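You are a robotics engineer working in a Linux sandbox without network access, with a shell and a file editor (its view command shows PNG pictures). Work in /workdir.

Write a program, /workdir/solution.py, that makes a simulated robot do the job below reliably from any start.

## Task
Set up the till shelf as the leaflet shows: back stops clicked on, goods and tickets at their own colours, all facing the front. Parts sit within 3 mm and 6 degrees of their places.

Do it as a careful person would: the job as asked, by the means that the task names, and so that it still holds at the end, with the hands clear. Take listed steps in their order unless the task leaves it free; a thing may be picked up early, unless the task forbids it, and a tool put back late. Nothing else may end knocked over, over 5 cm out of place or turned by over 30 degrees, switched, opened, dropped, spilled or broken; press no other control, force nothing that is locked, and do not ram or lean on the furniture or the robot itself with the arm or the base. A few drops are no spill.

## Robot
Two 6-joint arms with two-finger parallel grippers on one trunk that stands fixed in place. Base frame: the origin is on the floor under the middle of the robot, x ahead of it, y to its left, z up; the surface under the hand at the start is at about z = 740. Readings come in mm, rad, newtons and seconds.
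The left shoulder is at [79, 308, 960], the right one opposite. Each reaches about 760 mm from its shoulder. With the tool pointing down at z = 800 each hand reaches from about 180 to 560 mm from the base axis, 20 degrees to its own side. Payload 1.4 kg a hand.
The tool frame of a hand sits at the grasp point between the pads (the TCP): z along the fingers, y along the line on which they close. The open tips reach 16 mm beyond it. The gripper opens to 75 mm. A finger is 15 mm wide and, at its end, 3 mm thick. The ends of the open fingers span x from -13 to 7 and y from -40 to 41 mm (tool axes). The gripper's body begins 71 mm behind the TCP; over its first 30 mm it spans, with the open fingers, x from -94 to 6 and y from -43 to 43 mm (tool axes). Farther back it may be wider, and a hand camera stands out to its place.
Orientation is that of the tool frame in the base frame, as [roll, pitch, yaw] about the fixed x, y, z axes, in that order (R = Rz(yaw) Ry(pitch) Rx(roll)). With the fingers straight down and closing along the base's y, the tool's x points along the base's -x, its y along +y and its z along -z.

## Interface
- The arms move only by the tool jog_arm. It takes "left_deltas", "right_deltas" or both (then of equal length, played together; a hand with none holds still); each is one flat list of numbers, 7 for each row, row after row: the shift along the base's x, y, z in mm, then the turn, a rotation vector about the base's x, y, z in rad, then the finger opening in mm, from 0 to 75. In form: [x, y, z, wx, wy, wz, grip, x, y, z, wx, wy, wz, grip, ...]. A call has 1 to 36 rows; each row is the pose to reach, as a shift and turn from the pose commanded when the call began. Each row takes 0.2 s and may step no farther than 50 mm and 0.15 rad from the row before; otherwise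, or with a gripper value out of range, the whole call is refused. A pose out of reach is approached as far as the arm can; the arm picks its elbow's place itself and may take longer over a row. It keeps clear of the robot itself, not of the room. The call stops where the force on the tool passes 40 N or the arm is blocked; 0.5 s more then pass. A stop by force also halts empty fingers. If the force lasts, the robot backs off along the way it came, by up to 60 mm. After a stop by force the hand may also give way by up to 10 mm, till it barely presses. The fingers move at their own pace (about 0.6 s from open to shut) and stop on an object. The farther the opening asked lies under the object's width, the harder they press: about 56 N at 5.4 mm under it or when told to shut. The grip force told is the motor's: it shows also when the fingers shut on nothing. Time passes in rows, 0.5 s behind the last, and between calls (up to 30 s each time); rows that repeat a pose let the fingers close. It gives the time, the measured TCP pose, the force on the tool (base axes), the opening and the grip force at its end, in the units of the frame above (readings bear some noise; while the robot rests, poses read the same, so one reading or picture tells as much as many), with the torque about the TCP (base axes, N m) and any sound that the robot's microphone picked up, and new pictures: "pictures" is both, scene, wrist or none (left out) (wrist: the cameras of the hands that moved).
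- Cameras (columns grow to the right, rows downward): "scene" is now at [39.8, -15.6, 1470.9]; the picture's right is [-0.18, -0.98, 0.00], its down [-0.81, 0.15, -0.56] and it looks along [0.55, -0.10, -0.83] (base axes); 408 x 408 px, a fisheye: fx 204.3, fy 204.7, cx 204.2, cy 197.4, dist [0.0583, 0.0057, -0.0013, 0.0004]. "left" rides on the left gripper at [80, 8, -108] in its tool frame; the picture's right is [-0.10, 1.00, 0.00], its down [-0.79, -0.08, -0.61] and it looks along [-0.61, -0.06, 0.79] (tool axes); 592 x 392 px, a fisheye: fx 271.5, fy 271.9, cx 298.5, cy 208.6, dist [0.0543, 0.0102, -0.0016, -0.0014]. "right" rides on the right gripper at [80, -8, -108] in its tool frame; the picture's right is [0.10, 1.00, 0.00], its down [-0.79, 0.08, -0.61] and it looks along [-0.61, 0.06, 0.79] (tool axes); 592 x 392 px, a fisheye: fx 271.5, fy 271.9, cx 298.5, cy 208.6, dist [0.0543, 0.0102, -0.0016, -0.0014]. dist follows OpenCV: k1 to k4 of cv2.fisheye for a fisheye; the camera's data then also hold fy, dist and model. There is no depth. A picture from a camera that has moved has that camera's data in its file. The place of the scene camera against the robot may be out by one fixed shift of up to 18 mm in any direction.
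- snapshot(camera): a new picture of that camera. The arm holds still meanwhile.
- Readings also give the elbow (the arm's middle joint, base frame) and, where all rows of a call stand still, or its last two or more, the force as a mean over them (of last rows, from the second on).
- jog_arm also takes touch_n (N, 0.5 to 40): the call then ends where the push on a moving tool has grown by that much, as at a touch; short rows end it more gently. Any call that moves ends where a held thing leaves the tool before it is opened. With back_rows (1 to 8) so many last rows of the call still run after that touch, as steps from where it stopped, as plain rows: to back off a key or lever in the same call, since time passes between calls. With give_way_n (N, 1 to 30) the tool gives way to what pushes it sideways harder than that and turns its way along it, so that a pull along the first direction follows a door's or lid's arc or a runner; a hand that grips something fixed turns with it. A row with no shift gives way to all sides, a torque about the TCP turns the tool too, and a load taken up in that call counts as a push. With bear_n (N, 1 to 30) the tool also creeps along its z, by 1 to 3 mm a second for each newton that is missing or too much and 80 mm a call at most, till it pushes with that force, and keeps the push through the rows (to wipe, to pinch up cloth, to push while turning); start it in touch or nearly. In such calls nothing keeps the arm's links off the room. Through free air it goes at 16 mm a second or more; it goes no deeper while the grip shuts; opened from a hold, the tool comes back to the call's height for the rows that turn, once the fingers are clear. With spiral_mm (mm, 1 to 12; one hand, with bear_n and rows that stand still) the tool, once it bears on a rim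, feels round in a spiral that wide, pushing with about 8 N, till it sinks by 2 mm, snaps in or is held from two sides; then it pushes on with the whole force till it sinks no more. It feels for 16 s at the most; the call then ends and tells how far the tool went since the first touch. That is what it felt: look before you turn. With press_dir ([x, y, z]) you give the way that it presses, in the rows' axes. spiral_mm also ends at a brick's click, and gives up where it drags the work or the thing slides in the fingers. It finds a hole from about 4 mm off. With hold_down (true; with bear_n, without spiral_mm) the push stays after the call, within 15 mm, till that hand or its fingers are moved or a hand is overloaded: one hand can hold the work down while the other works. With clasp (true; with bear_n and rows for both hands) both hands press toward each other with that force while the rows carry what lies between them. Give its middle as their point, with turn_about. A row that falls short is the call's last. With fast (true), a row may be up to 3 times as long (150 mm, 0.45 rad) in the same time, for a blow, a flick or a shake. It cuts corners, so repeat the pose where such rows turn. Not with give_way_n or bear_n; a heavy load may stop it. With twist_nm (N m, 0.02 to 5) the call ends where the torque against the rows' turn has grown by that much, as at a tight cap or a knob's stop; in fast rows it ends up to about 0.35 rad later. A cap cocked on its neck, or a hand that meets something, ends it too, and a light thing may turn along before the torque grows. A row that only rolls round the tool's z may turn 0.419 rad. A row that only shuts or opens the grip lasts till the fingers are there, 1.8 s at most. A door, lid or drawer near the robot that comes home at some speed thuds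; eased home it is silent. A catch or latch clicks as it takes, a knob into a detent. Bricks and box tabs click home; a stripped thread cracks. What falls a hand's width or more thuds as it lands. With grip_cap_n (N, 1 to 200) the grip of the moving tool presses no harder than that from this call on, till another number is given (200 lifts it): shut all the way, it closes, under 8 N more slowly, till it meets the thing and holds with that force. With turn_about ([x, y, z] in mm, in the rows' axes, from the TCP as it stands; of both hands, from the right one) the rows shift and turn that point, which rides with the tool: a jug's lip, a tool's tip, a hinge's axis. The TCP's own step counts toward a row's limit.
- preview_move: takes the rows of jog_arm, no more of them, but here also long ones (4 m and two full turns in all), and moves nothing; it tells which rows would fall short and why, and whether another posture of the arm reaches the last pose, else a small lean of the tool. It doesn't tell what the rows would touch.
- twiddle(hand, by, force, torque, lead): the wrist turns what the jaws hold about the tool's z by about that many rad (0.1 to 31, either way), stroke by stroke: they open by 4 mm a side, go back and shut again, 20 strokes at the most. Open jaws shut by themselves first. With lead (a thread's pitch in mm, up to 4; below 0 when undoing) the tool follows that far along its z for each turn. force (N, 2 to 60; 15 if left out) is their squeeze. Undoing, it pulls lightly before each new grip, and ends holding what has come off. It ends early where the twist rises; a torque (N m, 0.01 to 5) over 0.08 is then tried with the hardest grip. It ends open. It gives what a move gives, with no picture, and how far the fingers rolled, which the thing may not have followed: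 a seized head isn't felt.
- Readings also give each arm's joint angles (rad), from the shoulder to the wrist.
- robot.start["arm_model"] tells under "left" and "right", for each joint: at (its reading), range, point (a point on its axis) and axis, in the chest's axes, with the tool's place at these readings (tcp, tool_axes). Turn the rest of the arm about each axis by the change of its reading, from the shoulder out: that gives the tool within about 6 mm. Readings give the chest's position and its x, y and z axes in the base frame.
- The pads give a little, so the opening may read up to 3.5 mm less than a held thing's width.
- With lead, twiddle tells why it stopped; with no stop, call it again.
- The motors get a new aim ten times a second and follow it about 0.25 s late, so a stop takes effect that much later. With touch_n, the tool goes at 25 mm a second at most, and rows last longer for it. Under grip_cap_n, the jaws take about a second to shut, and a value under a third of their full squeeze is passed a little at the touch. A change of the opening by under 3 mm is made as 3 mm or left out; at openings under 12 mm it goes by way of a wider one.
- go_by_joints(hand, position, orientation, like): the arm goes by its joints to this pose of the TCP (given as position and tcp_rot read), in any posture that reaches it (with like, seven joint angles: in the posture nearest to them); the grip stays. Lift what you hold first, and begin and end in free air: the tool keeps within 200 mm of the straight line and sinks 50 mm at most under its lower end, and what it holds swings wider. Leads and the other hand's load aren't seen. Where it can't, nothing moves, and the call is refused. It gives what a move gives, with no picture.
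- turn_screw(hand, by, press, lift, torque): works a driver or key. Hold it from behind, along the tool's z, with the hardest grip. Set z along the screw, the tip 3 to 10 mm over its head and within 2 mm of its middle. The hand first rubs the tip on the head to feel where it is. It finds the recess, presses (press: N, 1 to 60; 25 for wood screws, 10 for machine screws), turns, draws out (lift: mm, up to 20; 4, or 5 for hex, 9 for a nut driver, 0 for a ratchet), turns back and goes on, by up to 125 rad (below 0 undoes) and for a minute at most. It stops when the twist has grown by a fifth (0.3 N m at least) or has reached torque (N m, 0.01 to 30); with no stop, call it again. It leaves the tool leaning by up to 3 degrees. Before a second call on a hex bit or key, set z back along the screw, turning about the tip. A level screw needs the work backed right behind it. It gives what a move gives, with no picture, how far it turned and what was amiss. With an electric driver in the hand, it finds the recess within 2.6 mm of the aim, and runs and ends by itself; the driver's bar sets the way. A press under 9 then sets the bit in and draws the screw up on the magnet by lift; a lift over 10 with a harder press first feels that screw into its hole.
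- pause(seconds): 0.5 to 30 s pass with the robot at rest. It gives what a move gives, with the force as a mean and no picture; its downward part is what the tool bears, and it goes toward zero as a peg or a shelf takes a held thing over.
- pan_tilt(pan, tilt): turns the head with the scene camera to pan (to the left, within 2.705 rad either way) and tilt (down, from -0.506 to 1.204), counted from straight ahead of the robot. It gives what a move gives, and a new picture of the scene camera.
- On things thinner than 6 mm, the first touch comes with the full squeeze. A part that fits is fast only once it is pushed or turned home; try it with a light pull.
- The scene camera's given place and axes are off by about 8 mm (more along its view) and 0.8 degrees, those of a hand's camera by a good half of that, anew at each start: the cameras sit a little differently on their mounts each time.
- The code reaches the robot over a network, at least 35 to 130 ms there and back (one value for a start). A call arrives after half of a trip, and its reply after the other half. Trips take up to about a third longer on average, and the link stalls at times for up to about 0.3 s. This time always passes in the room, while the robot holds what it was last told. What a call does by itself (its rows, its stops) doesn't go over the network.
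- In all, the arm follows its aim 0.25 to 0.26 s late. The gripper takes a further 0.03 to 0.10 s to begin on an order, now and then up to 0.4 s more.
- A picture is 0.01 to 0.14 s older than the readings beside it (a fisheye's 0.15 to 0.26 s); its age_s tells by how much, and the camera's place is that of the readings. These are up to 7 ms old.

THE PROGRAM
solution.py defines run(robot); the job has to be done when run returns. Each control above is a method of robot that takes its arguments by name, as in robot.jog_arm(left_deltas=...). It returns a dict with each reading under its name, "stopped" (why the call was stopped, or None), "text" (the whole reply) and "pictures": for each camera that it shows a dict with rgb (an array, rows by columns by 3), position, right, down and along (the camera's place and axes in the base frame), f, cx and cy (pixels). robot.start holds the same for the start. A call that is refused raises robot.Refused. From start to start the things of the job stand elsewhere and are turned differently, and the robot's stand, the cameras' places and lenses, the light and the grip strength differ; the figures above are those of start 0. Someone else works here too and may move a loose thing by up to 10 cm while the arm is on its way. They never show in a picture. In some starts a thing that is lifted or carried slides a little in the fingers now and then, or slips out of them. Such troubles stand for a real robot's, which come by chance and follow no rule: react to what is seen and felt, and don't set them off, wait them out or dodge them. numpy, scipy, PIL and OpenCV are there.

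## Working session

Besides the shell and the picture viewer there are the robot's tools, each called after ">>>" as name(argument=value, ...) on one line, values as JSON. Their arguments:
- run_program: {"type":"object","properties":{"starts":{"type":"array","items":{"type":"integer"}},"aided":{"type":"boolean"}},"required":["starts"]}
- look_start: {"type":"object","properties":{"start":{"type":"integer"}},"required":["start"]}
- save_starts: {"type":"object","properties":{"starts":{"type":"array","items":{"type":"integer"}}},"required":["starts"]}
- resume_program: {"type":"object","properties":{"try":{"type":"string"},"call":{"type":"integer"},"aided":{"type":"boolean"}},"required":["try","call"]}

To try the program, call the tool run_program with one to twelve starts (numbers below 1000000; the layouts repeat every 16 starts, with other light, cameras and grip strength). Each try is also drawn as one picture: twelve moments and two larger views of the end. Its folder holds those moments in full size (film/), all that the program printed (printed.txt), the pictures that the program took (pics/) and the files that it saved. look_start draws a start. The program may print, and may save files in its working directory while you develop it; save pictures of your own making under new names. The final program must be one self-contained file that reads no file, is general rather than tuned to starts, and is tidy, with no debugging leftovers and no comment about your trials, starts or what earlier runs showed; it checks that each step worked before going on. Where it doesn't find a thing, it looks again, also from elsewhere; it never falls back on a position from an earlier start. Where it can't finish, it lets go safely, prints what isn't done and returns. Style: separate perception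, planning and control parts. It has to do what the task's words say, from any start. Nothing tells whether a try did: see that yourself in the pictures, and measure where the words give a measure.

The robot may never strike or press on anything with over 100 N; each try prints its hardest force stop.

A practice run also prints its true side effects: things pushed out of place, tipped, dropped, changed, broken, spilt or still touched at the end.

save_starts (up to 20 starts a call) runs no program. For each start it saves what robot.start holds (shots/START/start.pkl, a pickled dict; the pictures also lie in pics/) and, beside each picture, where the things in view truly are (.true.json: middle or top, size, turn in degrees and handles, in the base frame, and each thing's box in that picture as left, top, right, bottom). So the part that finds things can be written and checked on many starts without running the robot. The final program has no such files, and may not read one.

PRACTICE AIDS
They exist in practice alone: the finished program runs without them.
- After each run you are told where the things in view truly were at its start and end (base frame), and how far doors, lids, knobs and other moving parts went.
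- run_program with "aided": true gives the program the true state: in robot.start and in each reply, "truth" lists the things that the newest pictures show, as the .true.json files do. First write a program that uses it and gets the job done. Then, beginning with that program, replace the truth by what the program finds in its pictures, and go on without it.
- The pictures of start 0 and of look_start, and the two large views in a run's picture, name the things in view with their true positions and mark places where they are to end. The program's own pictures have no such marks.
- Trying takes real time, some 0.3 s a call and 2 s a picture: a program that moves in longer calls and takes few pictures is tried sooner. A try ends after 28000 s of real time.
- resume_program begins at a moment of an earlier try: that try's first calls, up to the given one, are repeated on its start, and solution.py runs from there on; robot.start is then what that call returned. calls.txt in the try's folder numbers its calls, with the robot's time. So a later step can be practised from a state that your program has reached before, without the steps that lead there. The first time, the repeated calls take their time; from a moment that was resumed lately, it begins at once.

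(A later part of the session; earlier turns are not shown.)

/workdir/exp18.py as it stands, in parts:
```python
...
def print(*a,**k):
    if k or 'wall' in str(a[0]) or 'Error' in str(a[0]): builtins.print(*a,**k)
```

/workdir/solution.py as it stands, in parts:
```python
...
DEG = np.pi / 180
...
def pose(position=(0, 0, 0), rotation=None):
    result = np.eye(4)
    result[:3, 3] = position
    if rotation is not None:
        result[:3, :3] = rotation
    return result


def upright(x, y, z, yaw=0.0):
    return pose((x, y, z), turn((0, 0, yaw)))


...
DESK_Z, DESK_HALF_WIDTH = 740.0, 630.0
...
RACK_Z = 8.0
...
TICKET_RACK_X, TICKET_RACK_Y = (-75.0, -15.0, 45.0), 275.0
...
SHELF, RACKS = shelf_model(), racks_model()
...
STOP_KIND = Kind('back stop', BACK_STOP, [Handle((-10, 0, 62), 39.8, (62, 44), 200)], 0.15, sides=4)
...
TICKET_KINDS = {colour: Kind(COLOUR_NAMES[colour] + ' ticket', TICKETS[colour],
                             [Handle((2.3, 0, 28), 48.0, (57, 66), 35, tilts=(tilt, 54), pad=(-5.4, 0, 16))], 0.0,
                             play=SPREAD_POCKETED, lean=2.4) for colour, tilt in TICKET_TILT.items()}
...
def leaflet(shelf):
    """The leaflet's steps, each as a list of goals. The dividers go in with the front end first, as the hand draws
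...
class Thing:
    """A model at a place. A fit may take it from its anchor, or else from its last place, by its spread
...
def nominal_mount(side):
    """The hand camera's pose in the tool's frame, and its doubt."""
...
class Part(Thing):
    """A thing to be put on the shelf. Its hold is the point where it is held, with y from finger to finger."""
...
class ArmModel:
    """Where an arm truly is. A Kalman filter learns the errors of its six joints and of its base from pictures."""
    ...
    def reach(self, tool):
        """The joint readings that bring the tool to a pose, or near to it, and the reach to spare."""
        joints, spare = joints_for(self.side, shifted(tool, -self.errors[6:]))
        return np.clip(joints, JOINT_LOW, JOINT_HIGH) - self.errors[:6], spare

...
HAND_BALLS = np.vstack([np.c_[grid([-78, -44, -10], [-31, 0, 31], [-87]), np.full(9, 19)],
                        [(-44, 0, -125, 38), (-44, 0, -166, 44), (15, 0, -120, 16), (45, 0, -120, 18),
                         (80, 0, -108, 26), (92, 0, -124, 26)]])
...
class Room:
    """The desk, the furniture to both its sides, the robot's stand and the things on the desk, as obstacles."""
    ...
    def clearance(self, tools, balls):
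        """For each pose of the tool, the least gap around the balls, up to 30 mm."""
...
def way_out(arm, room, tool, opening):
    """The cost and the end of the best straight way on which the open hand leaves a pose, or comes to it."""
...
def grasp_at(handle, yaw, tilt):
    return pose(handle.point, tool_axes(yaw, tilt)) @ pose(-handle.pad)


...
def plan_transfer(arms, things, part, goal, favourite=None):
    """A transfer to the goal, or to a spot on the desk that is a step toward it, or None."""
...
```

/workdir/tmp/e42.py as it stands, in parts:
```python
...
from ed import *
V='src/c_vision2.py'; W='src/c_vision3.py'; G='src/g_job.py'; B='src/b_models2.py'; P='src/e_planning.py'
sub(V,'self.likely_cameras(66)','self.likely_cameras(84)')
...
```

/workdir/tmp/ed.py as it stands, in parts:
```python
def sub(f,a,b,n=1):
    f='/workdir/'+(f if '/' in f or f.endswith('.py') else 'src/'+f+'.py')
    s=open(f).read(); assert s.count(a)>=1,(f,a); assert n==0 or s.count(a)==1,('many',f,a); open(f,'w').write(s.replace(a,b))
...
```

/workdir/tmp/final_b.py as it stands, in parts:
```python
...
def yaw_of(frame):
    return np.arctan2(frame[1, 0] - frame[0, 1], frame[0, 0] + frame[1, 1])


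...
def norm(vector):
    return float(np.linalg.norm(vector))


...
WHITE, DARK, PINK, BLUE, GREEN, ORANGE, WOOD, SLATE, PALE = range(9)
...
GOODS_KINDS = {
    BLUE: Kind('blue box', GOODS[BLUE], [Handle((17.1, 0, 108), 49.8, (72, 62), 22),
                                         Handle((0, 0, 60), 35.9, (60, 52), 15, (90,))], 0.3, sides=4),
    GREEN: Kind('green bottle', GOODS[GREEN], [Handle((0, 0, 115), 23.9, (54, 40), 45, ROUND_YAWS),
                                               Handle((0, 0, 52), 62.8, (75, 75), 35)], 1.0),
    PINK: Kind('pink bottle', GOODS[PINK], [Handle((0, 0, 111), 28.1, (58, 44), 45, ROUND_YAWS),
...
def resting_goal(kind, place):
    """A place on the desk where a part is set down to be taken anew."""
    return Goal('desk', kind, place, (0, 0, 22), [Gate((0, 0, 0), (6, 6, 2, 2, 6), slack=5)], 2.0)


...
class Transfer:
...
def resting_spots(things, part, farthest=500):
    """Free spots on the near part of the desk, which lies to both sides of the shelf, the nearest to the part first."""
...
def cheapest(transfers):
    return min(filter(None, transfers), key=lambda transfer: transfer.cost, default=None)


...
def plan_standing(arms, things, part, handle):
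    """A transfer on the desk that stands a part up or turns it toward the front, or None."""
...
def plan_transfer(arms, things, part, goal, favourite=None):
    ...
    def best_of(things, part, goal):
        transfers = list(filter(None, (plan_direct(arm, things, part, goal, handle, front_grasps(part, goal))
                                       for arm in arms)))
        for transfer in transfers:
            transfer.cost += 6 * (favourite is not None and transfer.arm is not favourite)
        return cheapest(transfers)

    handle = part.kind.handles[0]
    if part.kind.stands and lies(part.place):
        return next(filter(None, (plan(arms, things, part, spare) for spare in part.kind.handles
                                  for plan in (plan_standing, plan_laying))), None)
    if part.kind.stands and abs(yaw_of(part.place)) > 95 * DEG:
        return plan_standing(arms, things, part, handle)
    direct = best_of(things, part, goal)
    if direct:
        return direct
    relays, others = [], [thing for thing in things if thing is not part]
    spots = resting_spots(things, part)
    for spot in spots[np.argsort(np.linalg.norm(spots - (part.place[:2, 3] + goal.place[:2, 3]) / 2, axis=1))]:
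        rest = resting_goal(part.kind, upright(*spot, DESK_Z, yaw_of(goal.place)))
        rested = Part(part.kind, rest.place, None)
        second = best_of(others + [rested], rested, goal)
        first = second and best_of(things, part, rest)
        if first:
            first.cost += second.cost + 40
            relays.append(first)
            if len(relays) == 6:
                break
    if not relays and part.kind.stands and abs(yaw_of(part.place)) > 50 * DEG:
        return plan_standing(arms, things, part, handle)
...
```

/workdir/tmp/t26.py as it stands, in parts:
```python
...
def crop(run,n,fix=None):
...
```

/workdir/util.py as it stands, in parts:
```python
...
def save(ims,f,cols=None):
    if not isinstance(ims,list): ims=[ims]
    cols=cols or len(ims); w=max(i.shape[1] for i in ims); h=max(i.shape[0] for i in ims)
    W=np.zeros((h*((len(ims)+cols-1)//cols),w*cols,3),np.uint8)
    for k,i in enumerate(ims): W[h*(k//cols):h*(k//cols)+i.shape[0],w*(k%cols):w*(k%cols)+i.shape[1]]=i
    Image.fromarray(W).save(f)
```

```bash
cd /workdir; cat > tmp/t45.py <<'E'
import sys,time,numpy as np
exec(open(sys.argv[1]).read())
arms=[ArmModel(s,nominal_mount(s)[0]) for s in ('left','right')]
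for dx,px in ((0,0),(0,-3),(0,3),(10,0),(20,0),(-10,0)):
  shelf=Thing('shelf',SHELF,upright(544,-100,DESK_Z,0.0))
  goals=[g for s in leaflet(shelf.place) for g in s]
  for a in arms: a.errors[6:]=[-dx,0,0]
  things=[shelf,Thing('racks',RACKS,shelf.place)]+goals[:3]+[goals[4]]+[Part(TICKET_KINDS[c],shelf.place@pose((x,TICKET_RACK_Y,RACK_Z)),None) for c,x in zip(TICKET_KINDS,TICKET_RACK_X)]
  part=Part(STOP_KIND,upright(689+px,176,DESK_Z,-15*DEG),None)
  things.append(part)
  h=STOP_KIND.handles[0]
  room=Room(things,arms[0])
  print('dx',dx,px,[(int(t),round(arms[0].reach(part.place@grasp_at(h,0,t*DEG))[1]),round(way_out(arms[0],room,part.place@grasp_at(h,0,t*DEG),h.opening)[0],1), round(room.clearance([part.place@grasp_at(h,0,t*DEG)],HAND_BALLS)[0],1)) for t in range(30,61,5)])
  for g in goals[3:4]:
    t0=time.time(); t=plan_transfer(arms,things,part,g)
    print('  ',g.name,None if t is None else (t.goal.name,t.goal.place[:2,3].round(),t.arm.side,round(t.cost),round(np.degrees(np.arccos(-t.grasp[2,2])))),round(time.time()-t0,1))
E
timeout 100 python tmp/t45.py solution.py; tail -40 runs/040_start177/calls.txt | cut -c1-150; cat runs/040_start177/printed.txt | tail -3 | cut -c1-400; ls runs/040_start177/pics | tail -8
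```

```text
dx 0 0 [(30, -27, inf, np.float64(30.0)), (35, -6, 0.0, np.float64(30.0)), (40, 15, 0.0, np.float64(29.4)), (45, 35, 0.0, np.float64(18.0)), (50, 54, np.float64(1.5), np.float64(7.5)), (55, 71, inf, np.float64(-1.1)), (60, 86, inf, np.float64(-5.0))]
   back stop of the blue lane None 1.1
dx 0 -3 [(30, -24, inf, np.float64(30.0)), (35, -3, 0.0, np.float64(30.0)), (40, 18, 0.0, np.float64(28.4)), (45, 38, 0.0, np.float64(17.1)), (50, 56, np.float64(3.2), np.float64(6.4)), (55, 74, inf, np.float64(-2.5)), (60, 89, inf, np.float64(-6.8))]
   back stop of the blue lane None 1.0
dx 0 3 [(30, -30, inf, np.float64(30.0)), (35, -8, 0.0, np.float64(30.0)), (40, 12, 0.0, np.float64(30.0)), (45, 32, 0.0, np.float64(19.2)), (50, 51, np.float64(0.6), np.float64(8.4)), (55, 68, inf, np.float64(-1.0)), (60, 83, inf, np.float64(-4.9))]
   back stop of the blue lane None 1.0
dx 10 0 [(30, -37, inf, np.float64(30.0)), (35, -15, 1.0, np.float64(30.0)), (40, 5, 0.0, np.float64(29.4)), (45, 25, 0.0, np.float64(18.0)), (50, 44, np.float64(1.5), np.float64(7.5)), (55, 61, inf, np.float64(-1.1)), (60, 76, inf, np.float64(-5.0))]
   back stop of the blue lane None 0.9
dx 20 0 [(30, -46, inf, np.float64(30.0)), (35, -25, 1.0, np.float64(30.0)), (40, -4, 0.0, np.float64(29.4)), (45, 15, 0.0, np.float64(18.0)), (50, 34, np.float64(1.5), np.float64(7.5)), (55, 51, inf, np.float64(-1.1)), (60, 66, inf, np.float64(-5.0))]
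   back stop of the blue lane None 1.0
dx -10 0 [(30, -17, 1.0, np.float64(30.0)), (35, 4, 0.0, np.float64(30.0)), (40, 25, 0.0, np.float64(29.4)), (45, 45, 0.0, np.float64(18.0)), (50, 63, np.float64(1.5), np.float64(7.5)), (55, 81, inf, np.float64(-1.1)), (60, 96, inf, np.float64(-5.0))]
   back stop of the blue lane None 0.7
120 176.2 s snapshot
121 177.9 s jog_arm
122 180.2 s jog_arm
123 181.2 s jog_arm
124 183.2 s jog_arm
125 183.3 s snapshot
126 189.2 s jog_arm
127 193.8 s jog_arm
128 193.8 s snapshot
129 197.3 s jog_arm
130 197.4 s snapshot
131 201.4 s jog_arm
132 201.5 s snapshot
133 204.8 s jog_arm
134 204.9 s snapshot
135 209.0 s jog_arm
136 209.1 s snapshot
137 212.5 s jog_arm
138 212.6 s snapshot
139 216.7 s jog_arm
140 216.8 s snapshot
141 220.2 s jog_arm
142 220.3 s snapshot
143 224.4 s jog_arm
144 224.4 s snapshot
145 227.9 s jog_arm
146 228.0 s snapshot
147 232.1 s jog_arm
148 232.1 s snapshot
149 235.6 s jog_arm
150 235.7 s snapshot
151 239.9 s jog_arm
152 240.0 s snapshot
153 243.4 s jog_arm
154 243.5 s snapshot
155 247.6 s jog_arm
156 247.7 s snapshot
157 251.2 s jog_arm
158 251.2 s snapshot
159 256.5 s jog_arm
back stop of the blue lane: the back stop cannot be taken and brought there
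back stop of the blue lane: the back stop cannot be taken and brought there
Not done: back stop of the blue lane, rear blue box, rear green bottle, rear pink bottle, front blue box, front green bottle, front pink bottle, blue ticket, green ticket, pink ticket
180_left.json
180_left.png
182_left.json
182_left.png
184_left.json
184_left.png
186_left.json
186_left.png
```

View /workdir/runs/040_start177/film.png

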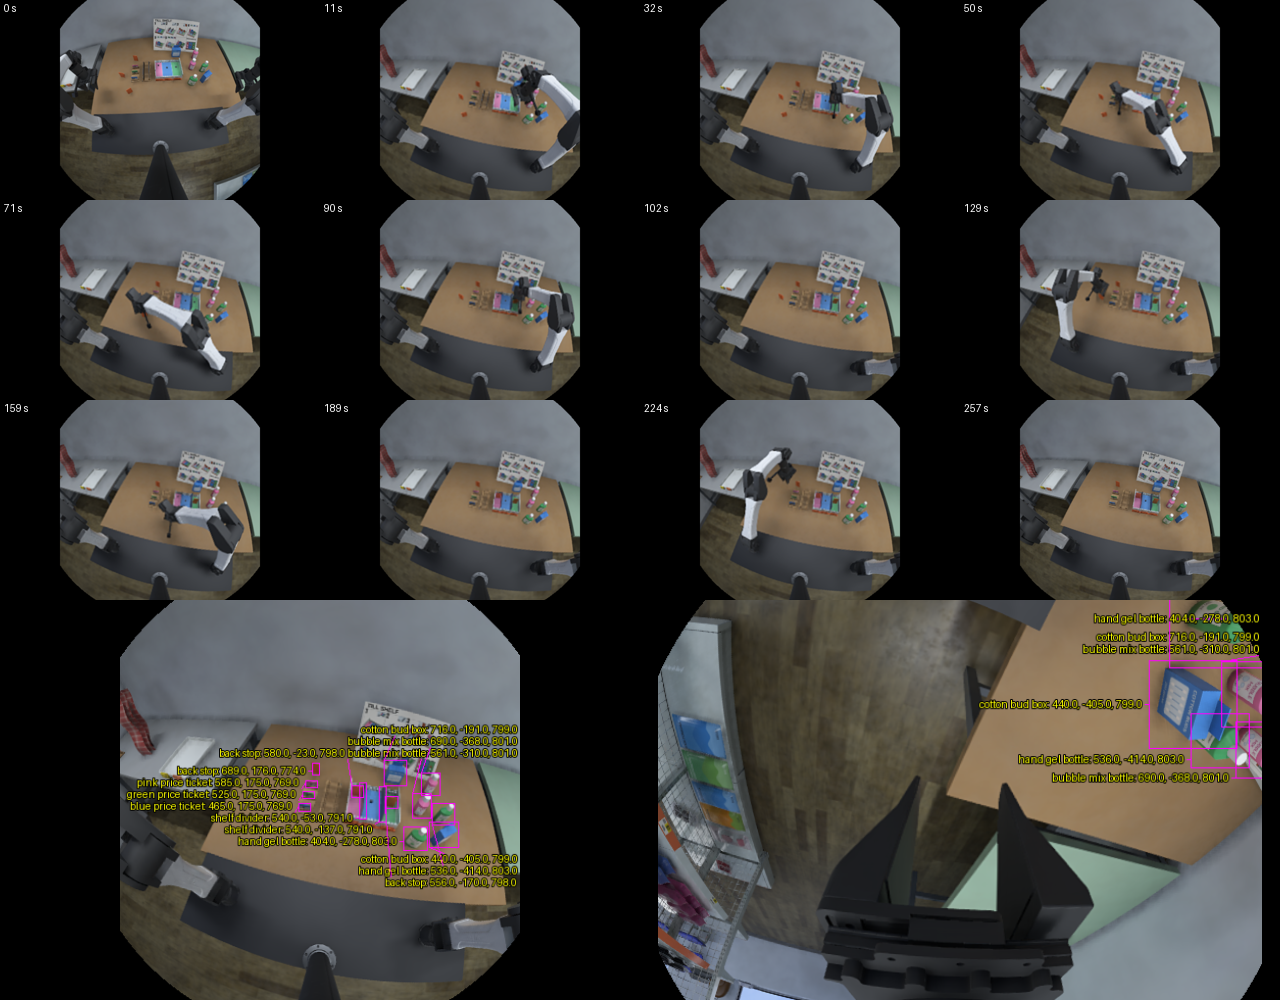

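```bash
cd /workdir; cp -r src tmp/src_final_b; cat > tmp/e3.py <<'E'
import sys; sys.path.insert(0,'tmp')
from ed import sub
sub('src/e_planning.py','''    spots = resting_spots(things, part)
    for spot in spots[np.argsort(np.linalg.norm(spots - (part.place[:2, 3] + goal.place[:2, 3]) / 2, axis=1))]:
        rest = resting_goal(part.kind, upright(*spot, DESK_Z, yaw_of(goal.place)))
        rested''','''    spots = resting_spots(things, part)
    spots = spots[np.argsort(np.linalg.norm(spots - (part.place[:2, 3] + goal.place[:2, 3]) / 2, axis=1))]
    rests = [resting_goal(part.kind, upright(*spot, DESK_Z, yaw_of(goal.place))) for spot in spots]
    for rest in rests:
        rested''')
sub('src/e_planning.py','''        return plan_standing(arms, things, part, handle)
    return cheapest(relays)
''','''        return plan_standing(arms, things, part, handle)
    if relays or not part.kind.stands:
        return cheapest(relays)
    nearer = (best_of(things, part, rest) for rest in rests if rest.place[0, 3] < part.place[0, 3] - 100)
    first = cheapest(itertools.islice(filter(None, nearer), 6))
    if first:
        first.cost += 400
    return first
''')
E
python tmp/e3.py; cp solution.py tmp/keep.py; python build.py final; diff tmp/final_b.py solution.py; cat > tmp/t46.py <<'E'
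import sys,time,numpy as np
exec(open(sys.argv[1]).read())
arms=[ArmModel(s,nominal_mount(s)[0]) for s in ('left','right')]
for dx,px in ((0,0),(10,0),(20,0),(-10,0)):
 for gi in (2,3):
  shelf=Thing('shelf',SHELF,upright(544,-100,DESK_Z,0.0))
  goals=[g for s in leaflet(shelf.place) for g in s]
  for a in arms: a.errors[6:]=[-dx,0,0]
  things=[shelf,Thing('racks',RACKS,shelf.place)]+[g for i,g in enumerate(goals[:5]) if i!=gi]+[Part(TICKET_KINDS[c],shelf.place@pose((x,TICKET_RACK_Y,RACK_Z)),None) for c,x in zip(TICKET_KINDS,TICKET_RACK_X)]
  things+=[Part(GOODS_KINDS[GREEN],upright(404,-278,DESK_Z,-24*DEG),None),Part(GOODS_KINDS[PINK],upright(561,-310,DESK_Z,0),None)]
  part=Part(STOP_KIND,upright(689+px,176,DESK_Z,-15*DEG),None)
  things.append(part)
  g=goals[gi]; out=[]
  for k in range(4):
    t0=time.time(); t=plan_transfer(arms,things,part,g)
    out.append((None if t is None else (t.goal.name[:4],t.goal.place[:2,3].round().tolist(),t.arm.side,round(t.cost),round(np.degrees(np.arccos(-t.grasp[2,2])))),round(time.time()-t0,1)))
    if t is None or t.goal is g: break
    part.place=t.goal.place
  print(dx,gi,out)
E
timeout 100 python tmp/t46.py solution.py; grep -n "def fill" -A48 solution.py
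```

```text
1454,1455c1454,1456
<     for spot in spots[np.argsort(np.linalg.norm(spots - (part.place[:2, 3] + goal.place[:2, 3]) / 2, axis=1))]:
<         rest = resting_goal(part.kind, upright(*spot, DESK_Z, yaw_of(goal.place)))
---
>     spots = spots[np.argsort(np.linalg.norm(spots - (part.place[:2, 3] + goal.place[:2, 3]) / 2, axis=1))]
>     rests = [resting_goal(part.kind, upright(*spot, DESK_Z, yaw_of(goal.place))) for spot in spots]
>     for rest in rests:
1466c1467,1473
<     return cheapest(relays)
---
>     if relays or not part.kind.stands:
>         return cheapest(relays)
>     nearer = (best_of(things, part, rest) for rest in rests if rest.place[0, 3] < part.place[0, 3] - 100)
>     first = cheapest(itertools.islice(filter(None, nearer), 6))
>     if first:
>         first.cost += 400
>     return first
0 2 [(('desk', [470.0, 280.0], 'left', 422, 40), 1.2), (('desk', [350.0, 40.0], 'left', 79, 15), 0.3), (('back', [560.0, -170.0], 'right', 22, 15), 0.0)]
0 3 [(('desk', [470.0, 280.0], 'left', 422, 40), 1.0), (('desk', [350.0, 80.0], 'left', 92, 15), 0.3), (('back', [556.0, -93.0], 'right', 35, 20), 0.0)]
10 2 [(('desk', [470.0, 280.0], 'left', 423, 45), 1.1), (('desk', [350.0, 80.0], 'left', 74, 20), 0.3), (('back', [560.0, -170.0], 'right', 17, 20), 0.0)]
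10 3 [(('desk', [470.0, 280.0], 'left', 423, 45), 1.0), (('desk', [350.0, 80.0], 'left', 86, 20), 0.3), (('back', [556.0, -93.0], 'right', 30, 25), 0.0)]
20 2 [(('desk', [470.0, 280.0], 'left', 424, 45), 1.1), (('desk', [350.0, 40.0], 'left', 73, 20), 0.3), (('back', [560.0, -170.0], 'right', 16, 25), 0.0)]
20 3 [(('desk', [470.0, 280.0], 'left', 424, 45), 1.0), (('desk', [350.0, 80.0], 'left', 77, 20), 0.3), (('back', [556.0, -93.0], 'right', 21, 25), 0.0)]
-10 2 [(('desk', [470.0, 280.0], 'left', 420, 40), 1.1), (('desk', [350.0, 40.0], 'left', 86, 15), 0.3), (('back', [560.0, -170.0], 'right', 29, 15), 0.0)]
-10 3 [(('desk', [470.0, 280.0], 'left', 420, 40), 0.7), (('desk', [350.0, 80.0], 'left', 417, 15), 0.6), (('desk', [470.0, -360.0], 'right', 75, 10), 0.4), (('back', [556.0, -93.0], 'right', 16, 25), 0.0)]
```

```bash
cd /workdir; sed -n '/def favourite/,$p' solution.py | sed -n '/    def .*goal/,$p' | tail -95; python tmp/unused.py; awk 'length>120' solution.py | wc -l; python -m py_compile solution.py && cp solution.py tmp/final_c.py
```

```text
                if not arm.holds():
                    raise
        self.let_down(arm)
        self.lose(part)

    def recover(self):
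        """Frees the hands, takes them out of the way, and looks for what has been lost."""
        for arm in self.arms.values():
            if arm.holds():
                self.set_aside(arm)
            elif arm.load:
                self.lose(arm.load)
                arm.let_go(arm.handle.opening)
                self.withdraw(arm)
            elif self.room(arm).clearance([arm.tool()], arm.balls())[0] < 20:
                self.withdraw(arm)
            if arm.command_in_doubt:
                self.park(arm)
                arm.jump(PARKED[arm.side])
        while self.lost:
            self.hunt(self.lost[-1])

    def attempt(self, name, step, *arguments):
        """Does a step, after making good the last setback. Tells whether that went well."""
        try:
            if self.setback or self.lost:
                self.recover()
            self.setback = None
            step(*arguments)
        except (Setback, self.robot.Refused) as setback:
            print(f'{name}: {setback}')
            self.setback = setback
        return self.setback is None

    def carry(self, goal):
        while not goal.part and not self.spare_parts([goal.kind]):
            self.hunt(goal.kind)
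        if goal.done:
            return
        part = self.choose(goal)
        if part.astray():
            self.look_at(part.middle(), part)
        elif any(other.astray() and other.overlaps(goal) for other in self.bench.parts):
            raise Impasse('a fallen part lies in the way')
        arm, transfer = self.approach(part, goal)
        self.pick(arm, transfer)
        self.put(arm, transfer.goal)

    def clear_hands(self):
        for arm in self.arms.values():
            self.park(arm)

    def work_on(self, goal):
        for _ in range(TRIES_IN_A_ROW):
            if goal.done or not self.may_go_on():
                return
            self.tries_left -= 1
            self.attempt(goal.name, self.carry, goal)
            if isinstance(self.setback, (Impasse, self.robot.Refused)):
                self.tries_left -= TRIES_LOST_BY_IMPASSE
                return

    def work(self):
        """Works on the first step of the leaflet that is not done, till all are done or it has to give up."""
        while self.may_go_on():
            step = next((step for step in self.steps if not all(goal.done for goal in step)), None)
            if step is None:
                return
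            for goal in step:
                self.work_on(goal)
            if all(goal.done for goal in step):
                self.attempt('second look', self.check_tickets, step)

    def begin(self):
        """Takes both hands out of the scene camera's way, and looks over the desk."""
        for arm in self.arms.values():
            arm.jump(PARKED[arm.side])
            arm.parked = True
        self.survey()

    def do(self):
        self.attempt('first look', self.begin)
        if self.bench is None:
            return print('Nothing is done: the shelf was not found.')
        self.lost = self.bench.missing(self.goals)
        self.work()
        for _ in range(3):
            if self.attempt('clearing the hands', self.clear_hands):
                break
        undone = [goal.name for goal in self.goals if not goal.done]
        print('Not done: ' + ', '.join(undone) if undone else 'The shelf is set up.')


def run(robot):
    Job(robot).do()
unused run
undefined []
120 2296
0
```

>>> run_program(starts=[178,179,180,181,182,183,184,185,186,193], aided=false)

```text
start 178: the program ran to its end; ended at 844 s after 589 calls; force stops 0; side effects: none; picture: runs/041_start178/film.png
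truly, at the start (base frame, mm): shelf divider middle [540.0, 153.0, 775.0], turned -90.0 degrees; shelf divider middle [540.0, 107.0, 775.0], turned -90.0 degrees; bubble mix bottle middle [561.0, -270.0, 801.0], turned -88.0 degrees; bubble mix bottle middle [697.0, -371.0, 801.0], turned -65.0 degrees; pink price ticket middle [585.0, 225.0, 769.0], turned -90.0 degrees; cotton bud box middle [657.0, -275.0, 799.0], turned -97.0 degrees; cotton bud box middle [440.0, -351.0, 799.0], turned -53.0 degrees; blue price ticket middle [465.0, 225.0, 769.0], turned -90.0 degrees; hand gel bottle middle [442.0, -249.0, 803.0], turned -75.0 degrees; hand gel bottle middle [553.0, -380.0, 803.0], turned -78.0 degrees; green price ticket middle [525.0, 225.0, 769.0], turned -90.0 degrees; back stop middle [416.0, 265.0, 774.0], turned -116.0 degrees; back stop middle [470.0, 326.0, 774.0], turned -69.0 degrees; back stop middle [527.0, 330.0, 774.0], turned -91.0 degrees; till shelf middle [534.0, -50.0, 774.0], turned -90.0 degrees
truly, at the end (base frame, mm): shelf divider middle [540.0, -1.0, 791.0], turned -90.0 degrees; shelf divider middle [540.0, -86.0, 791.0], turned -90.0 degrees; bubble mix bottle middle [543.0, 26.0, 825.0], turned -89.0 degrees; bubble mix bottle middle [490.0, 27.0, 825.0], turned -91.0 degrees; pink price ticket middle [449.0, 26.0, 769.0], turned -90.0 degrees; cotton bud box middle [485.0, -44.0, 823.0], turned -90.0 degrees; cotton bud box middle [522.0, -44.0, 823.0], turned -90.0 degrees; blue price ticket middle [448.0, -43.0, 769.0], turned -90.0 degrees; hand gel bottle middle [484.0, -120.0, 827.0], turned -90.0 degrees; hand gel bottle middle [525.0, -120.0, 827.0], turned -90.0 degrees; green price ticket middle [448.0, -120.0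, 769.0], turned -90.0 degrees
rear blue box: the right arm was stopped: stopped in row 5 (right hand): the held thing left the tool; the commanded pose is now the measured one
rear green bottle: the right arm was stopped: stopped in row 5 (right hand): the held thing left the tool; the commanded pose is now the measured one
front blue box: the right arm was stopped: stopped in row 5 (right hand): the held thing left the tool; the commanded pose is now the measured one
blue ticket: the blue ticket has not stayed in its place
green ticket: the green ticket has not stayed in its place
pink ticket: the pink ticket has not stayed in its place
The shelf is set up.

start 179: the program ran to its end; ended at 655 s after 433 calls; force stops 0; side effects: none; picture: runs/041_start179/film.png
truly, at the start (base frame, mm): shelf divider middle [540.0, 153.0, 775.0], turned -90.0 degrees; shelf divider middle [540.0, 107.0, 775.0], turned -90.0 degrees; bubble mix bottle middle [544.0, -267.0, 801.0], turned -92.0 degrees; bubble mix bottle middle [699.0, -362.0, 801.0], turned -96.0 degrees; pink price ticket middle [585.0, 225.0, 769.0], turned -90.0 degrees; cotton bud box middle [646.0, -242.0, 799.0], turned -88.0 degrees; cotton bud box middle [441.0, -332.0, 799.0], turned -103.0 degrees; blue price ticket middle [465.0, 225.0, 769.0], turned -90.0 degrees; hand gel bottle middle [437.0, -227.0, 803.0], turned -80.0 degrees; hand gel bottle middle [568.0, -348.0, 803.0], turned -113.0 degrees; green price ticket middle [525.0, 225.0, 769.0], turned -90.0 degrees; back stop middle [468.0, 316.0, 774.0], turned -81.0 degrees; back stop middle [413.0, 235.0, 774.0], turned -107.0 degrees; back stop middle [553.0, 365.0, 774.0], turned -68.0 degrees; till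 shelf middle [534.0, -50.0, 774.0], turned -90.0 degrees
truly, at the end (base frame, mm): shelf divider middle [540.0, -2.0, 791.0], turned -90.0 degrees; shelf divider middle [540.0, -85.0, 791.0], turned -90.0 degrees; bubble mix bottle middle [491.0, 27.0, 825.0], turned -90.0 degrees; bubble mix bottle middle [543.0, 26.0, 825.0], turned -90.0 degrees; pink price ticket middle [448.0, 26.0, 769.0], turned -89.0 degrees; cotton bud box middle [522.0, -44.0, 823.0], turned -91.0 degrees; cotton bud box middle [484.0, -43.0, 823.0], turned -91.0 degrees; blue price ticket middle [448.0, -43.0, 769.0], turned -90.0 degrees; hand gel bottle middle [486.0, -120.0, 827.0], turned -90.0 degrees; hand gel bottle middle [526.0, -120.0, 827.0], turned -90.0 degrees; green price ticket middle [448.0, -120.0, 769.0], turned -90.0 degrees
second look: the pink ticket has not stayed in its place
The shelf is set up.

start 180: the program ran to its end; ended at 630 s after 409 calls; force stops 0; side effects: none; picture: runs/041_start180/film.png
truly, at the start (base frame, mm): shelf divider middle [540.0, 103.0, 775.0], turned -90.0 degrees; shelf divider middle [540.0, 57.0, 775.0], turned -90.0 degrees; bubble mix bottle middle [541.0, -256.0, 801.0], turned -105.0 degrees; bubble mix bottle middle [613.0, -427.0, 801.0], turned -89.0 degrees; pink price ticket middle [585.0, 175.0, 769.0], turned -90.0 degrees; cotton bud box middle [668.0, -320.0, 799.0], turned -97.0 degrees; cotton bud box middle [407.0, -390.0, 799.0], turned -114.0 degrees; blue price ticket middle [465.0, 175.0, 769.0], turned -90.0 degrees; hand gel bottle middle [424.0, -277.0, 803.0], turned -63.0 degrees; hand gel bottle middle [541.0, -445.0, 803.0], turned -102.0 degrees; green price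 ticket middle [525.0, 175.0, 769.0], turned -90.0 degrees; back stop middle [378.0, 145.0, 774.0], turned -82.0 degrees; back stop middle [526.0, 270.0, 774.0], turned -118.0 degrees; back stop middle [652.0, 191.0, 774.0], turned -111.0 degrees; till shelf middle [534.0, -100.0, 774.0], turned -90.0 degrees
truly, at the end (base frame, mm): shelf divider middle [540.0, -51.0, 791.0], turned -90.0 degrees; shelf divider middle [540.0, -135.0, 791.0], turned -90.0 degrees; bubble mix bottle middle [490.0, -24.0, 825.0], turned -89.0 degrees; bubble mix bottle middle [543.0, -23.0, 825.0], turned -90.0 degrees; pink price ticket middle [448.0, -23.0, 769.0], turned -91.0 degrees; cotton bud box middle [522.0, -94.0, 823.0], turned -90.0 degrees; cotton bud box middle [484.0, -92.0, 823.0], turned -90.0 degrees; blue price ticket middle [448.0, -93.0, 769.0], turned -90.0 degrees; hand gel bottle middle [484.0, -171.0, 827.0], turned -91.0 degrees; hand gel bottle middle [525.0, -171.0, 827.0], turned -91.0 degrees; green price ticket middle [448.0, -170.0, 769.0], turned -90.0 degrees
The shelf is set up.

start 181: the program ran to its end; ended at 713 s after 500 calls; force stops 0; side effects: none; picture: runs/041_start181/film.png
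truly, at the start (base frame, mm): shelf divider middle [490.0, 503.0, 775.0], turned -90.0 degrees; shelf divider middle [490.0, 457.0, 775.0], turned -90.0 degrees; bubble mix bottle middle [490.0, 143.0, 801.0], turned -100.0 degrees; bubble mix bottle middle [667.0, -4.0, 801.0], turned -93.0 degrees; pink price ticket middle [535.0, 575.0, 769.0], turned -90.0 degrees; cotton bud box middle [655.0, 231.0, 799.0], turned -66.0 degrees; cotton bud box middle [481.0, 22.0, 799.0], turned -69.0 degrees; blue price ticket middle [415.0, 575.0, 769.0], turned -90.0 degrees; hand gel bottle middle [305.0, 195.0, 803.0], turned -64.0 degrees; hand gel bottle middle [401.0, 116.0, 803.0], turned -103.0 degrees; green price ticket middle [475.0, 575.0, 769.0], turned -90.0 degrees; back stop middle [332.0, 690.0, 774.0], turned -115.0 degrees; back stop middle [605.0, 558.0, 774.0], turned -56.0 degrees; back stop middle [647.0, 643.0, 774.0], turned -59.0 degrees; till shelf middle [484.0, 300.0, 774.0], turned -90.0 degrees
truly, at the end (base frame, mm): shelf divider middle [491.0, 349.0, 791.0], turned -90.0 degrees; shelf divider middle [490.0, 265.0, 791.0], turned -90.0 degrees; bubble mix bottle middle [493.0, 376.0, 825.0], turned -95.0 degrees; bubble mix bottle middle [441.0, 378.0, 825.0], turned -90.0 degrees; pink price ticket middle [398.0, 377.0, 769.0], turned -90.0 degrees; cotton bud box middle [434.0, 307.0, 823.0], turned -90.0 degrees; cotton bud box middle [472.0, 306.0, 823.0], turned -90.0 degrees; blue price ticket middle [398.0, 307.0, 769.0], turned -90.0 degrees; hand gel bottle middle [475.0, 230.0, 827.0], turned -90.0 degrees; hand gel bottle middle [435.0, 230.0, 827.0], turned -90.0 degrees; green price ticket middle [398.0, 229.0, 769.0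], turned -90.0 degrees
blue ticket: the blue ticket has not stayed in its place
green ticket: the green ticket has not stayed in its place
green ticket: the green ticket has not stayed in its place
The shelf is set up.

start 182: the program ran to its end; ended at 874 s after 609 calls; force stops 0; side effects: none; picture: runs/041_start182/film.png
truly, at the start (base frame, mm): shelf divider middle [490.0, 503.0, 775.0], turned -90.0 degrees; shelf divider middle [490.0, 457.0, 775.0], turned -90.0 degrees; bubble mix bottle middle [490.0, 137.0, 801.0], turned -86.0 degrees; bubble mix bottle middle [680.0, 10.0, 801.0], turned -80.0 degrees; pink price ticket middle [535.0, 575.0, 769.0], turned -90.0 degrees; cotton bud box middle [593.0, 100.0, 799.0], turned -80.0 degrees; cotton bud box middle [296.0, 85.0, 799.0], turned -101.0 degrees; blue price ticket middle [415.0, 575.0, 769.0], turned -90.0 degrees; hand gel bottle middle [387.0, 107.0, 803.0], turned -96.0 degrees; hand gel bottle middle [524.0, 35.0, 803.0], turned -96.0 degrees; green price ticket middle [475.0, 575.0, 769.0], turned -90.0 degrees; back stop middle [354.0, 675.0, 774.0], turned -73.0 degrees; back stop middle [604.0, 584.0, 774.0], turned -87.0 degrees; back stop middle [567.0, 706.0, 774.0], turned -98.0 degrees; till shelf middle [484.0, 300.0, 774.0], turned -90.0 degrees
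truly, at the end (base frame, mm): shelf divider middle [490.0, 349.0, 791.0], turned -90.0 degrees; shelf divider middle [491.0, 265.0, 791.0], turned -90.0 degrees; bubble mix bottle middle [494.0, 376.0, 825.0], turned -90.0 degrees; bubble mix bottle middle [442.0, 377.0, 825.0], turned -90.0 degrees; pink price ticket middle [399.0, 377.0, 769.0], turned -90.0 degrees; cotton bud box middle [471.0, 307.0, 823.0], turned -89.0 degrees; cotton bud box middle [434.0, 307.0, 823.0], turned -90.0 degrees; blue price ticket middle [398.0, 307.0, 769.0], turned -90.0 degrees; hand gel bottle middle [475.0, 230.0, 827.0], turned -91.0 degrees; hand gel bottle middle [435.0, 229.0, 827.0], turned -90.0 degrees; green price ticket middle [372.0, 658.0, 741.0], turned -165.0 degrees; back stop middle [531.0, 377.0, 798.0], turned -90.0 degrees
rear blue box: the left arm was stopped: stopped in row 5 (left hand): the held thing left the tool; the commanded pose is now the measured one
blue ticket: the blue ticket has not stayed in its place
green ticket: the left arm was stopped: stopped in row 8 (left hand): the held thing left the tool; the commanded pose is now the measured one
green ticket: the green ticket is not where it was
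green ticket: the green ticket is not where it was
green ticket: the green ticket is not where it was
pink ticket: the left arm was stopped: stopped in row 4 (left hand): the held thing left the tool; the commanded pose is now the measured one
pink ticket: the pink ticket has not stayed in its place
pink ticket: the pink ticket has not stayed in its place
green ticket: the green ticket is not where it was
green ticket: the green ticket is not to be found
green ticket: the green ticket is not to be found
green ticket: the green ticket is not to be found
green ticket: the green ticket is not to be found
green ticket: the green ticket is not to be found
green ticket: the green ticket is not to be found
green ticket: the green ticket is not to be found
Not done: green ticket

start 183: the program ran to its end; ended at 928 s after 654 calls; force stops 0; side effects: none; picture: runs/041_start183/film.png
truly, at the start (base frame, mm): shelf divider middle [540.0, 153.0, 775.0], turned -90.0 degrees; shelf divider middle [540.0, 107.0, 775.0], turned -90.0 degrees; bubble mix bottle middle [535.0, -234.0, 801.0], turned -73.0 degrees; bubble mix bottle middle [663.0, -373.0, 801.0], turned -106.0 degrees; pink price ticket middle [585.0, 225.0, 769.0], turned -90.0 degrees; cotton bud box middle [602.0, -255.0, 799.0], turned -89.0 degrees; cotton bud box middle [442.0, -386.0, 799.0], turned -60.0 degrees; blue price ticket middle [465.0, 225.0, 769.0], turned -90.0 degrees; hand gel bottle middle [445.0, -230.0, 803.0], turned -88.0 degrees; hand gel bottle middle [532.0, -363.0, 803.0], turned -70.0 degrees; green price ticket middle [525.0, 225.0, 769.0], turned -90.0 degrees; back stop middle [403.0, 289.0, 774.0], turned -114.0 degrees; back stop middle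 [528.0, 320.0, 774.0], turned -74.0 degrees; back stop middle [619.0, 328.0, 774.0], turned -110.0 degrees; till shelf middle [534.0, -50.0, 774.0], turned -90.0 degrees
truly, at the end (base frame, mm): shelf divider middle [540.0, -1.0, 791.0], turned -90.0 degrees; shelf divider middle [541.0, -85.0, 791.0], turned -90.0 degrees; bubble mix bottle middle [491.0, 27.0, 825.0], turned -90.0 degrees; bubble mix bottle middle [542.0, 27.0, 825.0], turned -90.0 degrees; pink price ticket middle [448.0, 27.0, 769.0], turned -90.0 degrees; cotton bud box middle [522.0, -43.0, 823.0], turned -90.0 degrees; cotton bud box middle [485.0, -43.0, 823.0], turned -90.0 degrees; blue price ticket middle [448.0, -44.0, 769.0], turned -90.0 degrees; hand gel bottle middle [485.0, -120.0, 827.0], turned -91.0 degrees; hand gel bottle middle [525.0, -121.0, 827.0], turned -91.0 degrees; green price ticket middle [448.0, -121.0, 769.0], turned -90.0 degrees
green ticket: the green ticket has not stayed in its place
second look: the pink ticket has not stayed in its place
The shelf is set up.

start 184: the program ran to its end; ended at 765 s after 520 calls; force stops 0; side effects: none; picture: runs/041_start184/film.png
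truly, at the start (base frame, mm): shelf divider middle [540.0, 153.0, 775.0], turned -90.0 degrees; shelf divider middle [540.0, 107.0, 775.0], turned -90.0 degrees; bubble mix bottle middle [533.0, -247.0, 801.0], turned -88.0 degrees; bubble mix bottle middle [638.0, -394.0, 801.0], turned -98.0 degrees; pink price ticket middle [585.0, 225.0, 769.0], turned -90.0 degrees; cotton bud box middle [652.0, -228.0, 799.0], turned -78.0 degrees; cotton bud box middle [341.0, -299.0, 799.0], turned -75.0 degrees; blue price ticket middle [465.0, 225.0, 769.0], turned -90.0 degrees; hand gel bottle middle [461.0, -219.0, 803.0], turned -102.0 degrees; hand gel bottle middle [552.0, -341.0, 803.0], turned -100.0 degrees; green price ticket middle [525.0, 225.0, 769.0], turned -90.0 degrees; back stop middle [363.0, 250.0, 774.0], turned -121.0 degrees; back stop middle [412.0, 185.0, 774.0], turned -59.0 degrees; back stop middle [712.0, 273.0, 774.0], turned -76.0 degrees
truly, at the end (base frame, mm): shelf divider middle [540.0, -2.0, 791.0], turned -90.0 degrees; shelf divider middle [539.0, -85.0, 791.0], turned -90.0 degrees; bubble mix bottle middle [544.0, 27.0, 825.0], turned -89.0 degrees; bubble mix bottle middle [492.0, 27.0, 825.0], turned -90.0 degrees; pink price ticket middle [448.0, 27.0, 769.0], turned -90.0 degrees; cotton bud box middle [486.0, -43.0, 823.0], turned -91.0 degrees; cotton bud box middle [522.0, -43.0, 823.0], turned -91.0 degrees; blue price ticket middle [448.0, -43.0, 769.0], turned -90.0 degrees; hand gel bottle middle [525.0, -121.0, 827.0], turned -90.0 degrees; hand gel bottle middle [485.0, -120.0, 827.0], turned -91.0 degrees; green price ticket middle [448.0, -120.0, 769.0], turned -90.0 degrees
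pink ticket: the pink ticket has not stayed in its place
pink ticket: the pink ticket has not stayed in its place
pink ticket: the pink ticket has not stayed in its place
second look: the pink ticket has not stayed in its place
pink ticket: the pink ticket has not stayed in its place
pink ticket: the pink ticket has not stayed in its place
The shelf is set up.

start 185: the program ran to its end; ended at 804 s after 567 calls; force stops 0; side effects: none; picture: runs/041_start185/film.png
truly, at the start (base frame, mm): shelf divider middle [540.0, 153.0, 775.0], turned -90.0 degrees; shelf divider middle [540.0, 107.0, 775.0], turned -90.0 degrees; bubble mix bottle middle [562.0, -242.0, 801.0], turned -106.0 degrees; bubble mix bottle middle [747.0, -284.0, 801.0], turned -100.0 degrees; pink price ticket middle [585.0, 225.0, 769.0], turned -90.0 degrees; cotton bud box middle [709.0, -181.0, 799.0], turned -89.0 degrees; cotton bud box middle [405.0, -376.0, 799.0], turned -69.0 degrees; blue price ticket middle [465.0, 225.0, 769.0], turned -90.0 degrees; hand gel bottle middle [431.0, -244.0, 803.0], turned -80.0 degrees; hand gel bottle middle [538.0, -337.0, 803.0], turned -71.0 degrees; green price ticket middle [525.0, 225.0, 769.0], turned -90.0 degrees; back stop middle [474.0, 364.0, 774.0], turned -112.0 degrees; back stop middle [524.0, 324.0, 774.0], turned -77.0 degrees; back stop middle [723.0, 198.0, 774.0], turned -84.0 degrees; till shelf middle [534.0, -50.0, 774.0], turned -90.0 degrees
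truly, at the end (base frame, mm): shelf divider middle [540.0, -3.0, 791.0], turned -90.0 degrees; shelf divider middle [540.0, -86.0, 791.0], turned -90.0 degrees; bubble mix bottle middle [490.0, 27.0, 825.0], turned -91.0 degrees; bubble mix bottle middle [543.0, 27.0, 825.0], turned -90.0 degrees; pink price ticket middle [448.0, 26.0, 769.0], turned -90.0 degrees; cotton bud box middle [523.0, -45.0, 823.0], turned -89.0 degrees; cotton bud box middle [485.0, -44.0, 823.0], turned -90.0 degrees; blue price ticket middle [448.0, -43.0, 769.0], turned -90.0 degrees; hand gel bottle middle [485.0, -121.0, 827.0], turned -91.0 degrees; hand gel bottle middle [525.0, -120.0, 827.0], turned -91.0 degrees; green price ticket middle [448.0, -120.0, 769.0], turned -90.0 degrees
green ticket: the green ticket has not stayed in its place
green ticket: the green ticket has not stayed in its place
second look: the pink ticket has not stayed in its place
pink ticket: the pink ticket has not stayed in its place
pink ticket: the pink ticket has not stayed in its place
pink ticket: the pink ticket has not stayed in its place
pink ticket: the pink ticket has not stayed in its place
The shelf is set up.

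start 186: the program ran to its end; ended at 588 s after 421 calls; force stops 0; side effects: none; picture: runs/041_start186/film.png
truly, at the start (base frame, mm): shelf divider middle [490.0, 503.0, 775.0], turned -90.0 degrees; shelf divider middle [490.0, 457.0, 775.0], turned -90.0 degrees; bubble mix bottle middle [509.0, 84.0, 801.0], turned -106.0 degrees; bubble mix bottle middle [620.0, -3.0, 801.0], turned -71.0 degrees; pink price ticket middle [535.0, 575.0, 769.0], turned -90.0 degrees; cotton bud box middle [589.0, 131.0, 799.0], turned -93.0 degrees; cotton bud box middle [409.0, 113.0, 799.0], turned -68.0 degrees; blue price ticket middle [415.0, 575.0, 769.0], turned -90.0 degrees; hand gel bottle middle [324.0, 158.0, 803.0], turned -126.0 degrees; hand gel bottle middle [490.0, 0.0, 803.0], turned -73.0 degrees; green price ticket middle [475.0, 575.0, 769.0], turned -90.0 degrees; back stop middle [301.0, 661.0, 774.0], turned -122.0 degrees; back stop middle [352.0, 654.0, 774.0], turned -88.0 degrees; back stop middle [634.0, 689.0, 774.0], turned -92.0 degrees
truly, at the end (base frame, mm): shelf divider middle [490.0, 349.0, 791.0], turned -90.0 degrees; shelf divider middle [490.0, 265.0, 791.0], turned -90.0 degrees; bubble mix bottle middle [441.0, 377.0, 825.0], turned -91.0 degrees; bubble mix bottle middle [494.0, 378.0, 825.0], turned -90.0 degrees; pink price ticket middle [398.0, 377.0, 769.0], turned -90.0 degrees; cotton bud box middle [471.0, 307.0, 823.0], turned -90.0 degrees; cotton bud box middle [433.0, 307.0, 823.0], turned -90.0 degrees; blue price ticket middle [398.0, 307.0, 769.0], turned -90.0 degrees; hand gel bottle middle [435.0, 229.0, 827.0], turned -90.0 degrees; hand gel bottle middle [475.0, 230.0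, 827.0], turned -90.0 degrees; green price ticket middle [398.0, 230.0, 769.0], turned -90.0 degrees
The shelf is set up.

start 193: the program ran to its end; ended at 984 s after 660 calls; force stops 0; side effects: none; picture: runs/041_start193/film.png
truly, at the start (base frame, mm): shelf divider middle [540.0, 103.0, 775.0], turned -90.0 degrees; shelf divider middle [540.0, 57.0, 775.0], turned -90.0 degrees; bubble mix bottle middle [561.0, -310.0, 801.0], turned -85.0 degrees; bubble mix bottle middle [690.0, -368.0, 801.0], turned -86.0 degrees; pink price ticket middle [585.0, 175.0, 769.0], turned -90.0 degrees; cotton bud box middle [716.0, -191.0, 799.0], turned -89.0 degrees; cotton bud box middle [440.0, -405.0, 799.0], turned -59.0 degrees; blue price ticket middle [465.0, 175.0, 769.0], turned -90.0 degrees; hand gel bottle middle [404.0, -278.0, 803.0], turned -114.0 degrees; hand gel bottle middle [536.0, -414.0, 803.0], turned -83.0 degrees; green price ticket middle [525.0, 175.0, 769.0], turned -90.0 degrees; back stop middle [363.0, 213.0, 774.0], turned -60.0 degrees; back stop middle [516.0, 283.0, 774.0], turned -106.0 degrees; back stop middle [689.0, 176.0, 774.0], turned -105.0 degrees; till shelf middle [534.0, -100.0, 774.0], turned -90.0 degrees
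truly, at the end (base frame, mm): shelf divider middle [540.0, -52.0, 791.0], turned -90.0 degrees; shelf divider middle [539.0, -135.0, 791.0], turned -90.0 degrees; bubble mix bottle middle [491.0, -23.0, 825.0], turned -91.0 degrees; bubble mix bottle middle [544.0, -23.0, 825.0], turned -92.0 degrees; pink price ticket middle [449.0, -24.0, 769.0], turned -90.0 degrees; cotton bud box middle [523.0, -92.0, 823.0], turned -90.0 degrees; cotton bud box middle [484.0, -93.0, 823.0], turned -90.0 degrees; blue price ticket middle [448.0, -93.0, 769.0], turned -90.0 degrees; hand gel bottle middle [486.0, -170.0, 827.0], turned -91.0 degrees; hand gel bottle middle [526.0, -171.0, 827.0], turned -90.0 degrees; green price ticket middle [447.0, -170.0, 769.0], turned -90.0 degrees
green ticket: the green ticket has not stayed in its place
green ticket: the green ticket has not stayed in its place
pink ticket: the pink ticket has not stayed in its place
pink ticket: the pink ticket has not stayed in its place
pink ticket: the pink ticket has not stayed in its place
second look: the green ticket has not stayed in its place
green ticket: the green ticket has not stayed in its place
green ticket: the green ticket has not stayed in its place
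The shelf is set up.
```

```bash
cd /workdir; cmp solution.py tmp/final_c.py && echo same; timeout 20 python -c "
from PIL import Image
S=[178,179,180,181,182,183,184,185,186,193]
o=Image.new('RGB',(1500,1200))
for i,s in enumerate(S):
    im=Image.open(f'runs/041_start{s}/film.png').crop((120,600,520,1000)).resize((375,375))
    o.paste(im,((i%4)*375,(i//4)*400))
o.save('tmp/ends.png')"
```

```text
same
```

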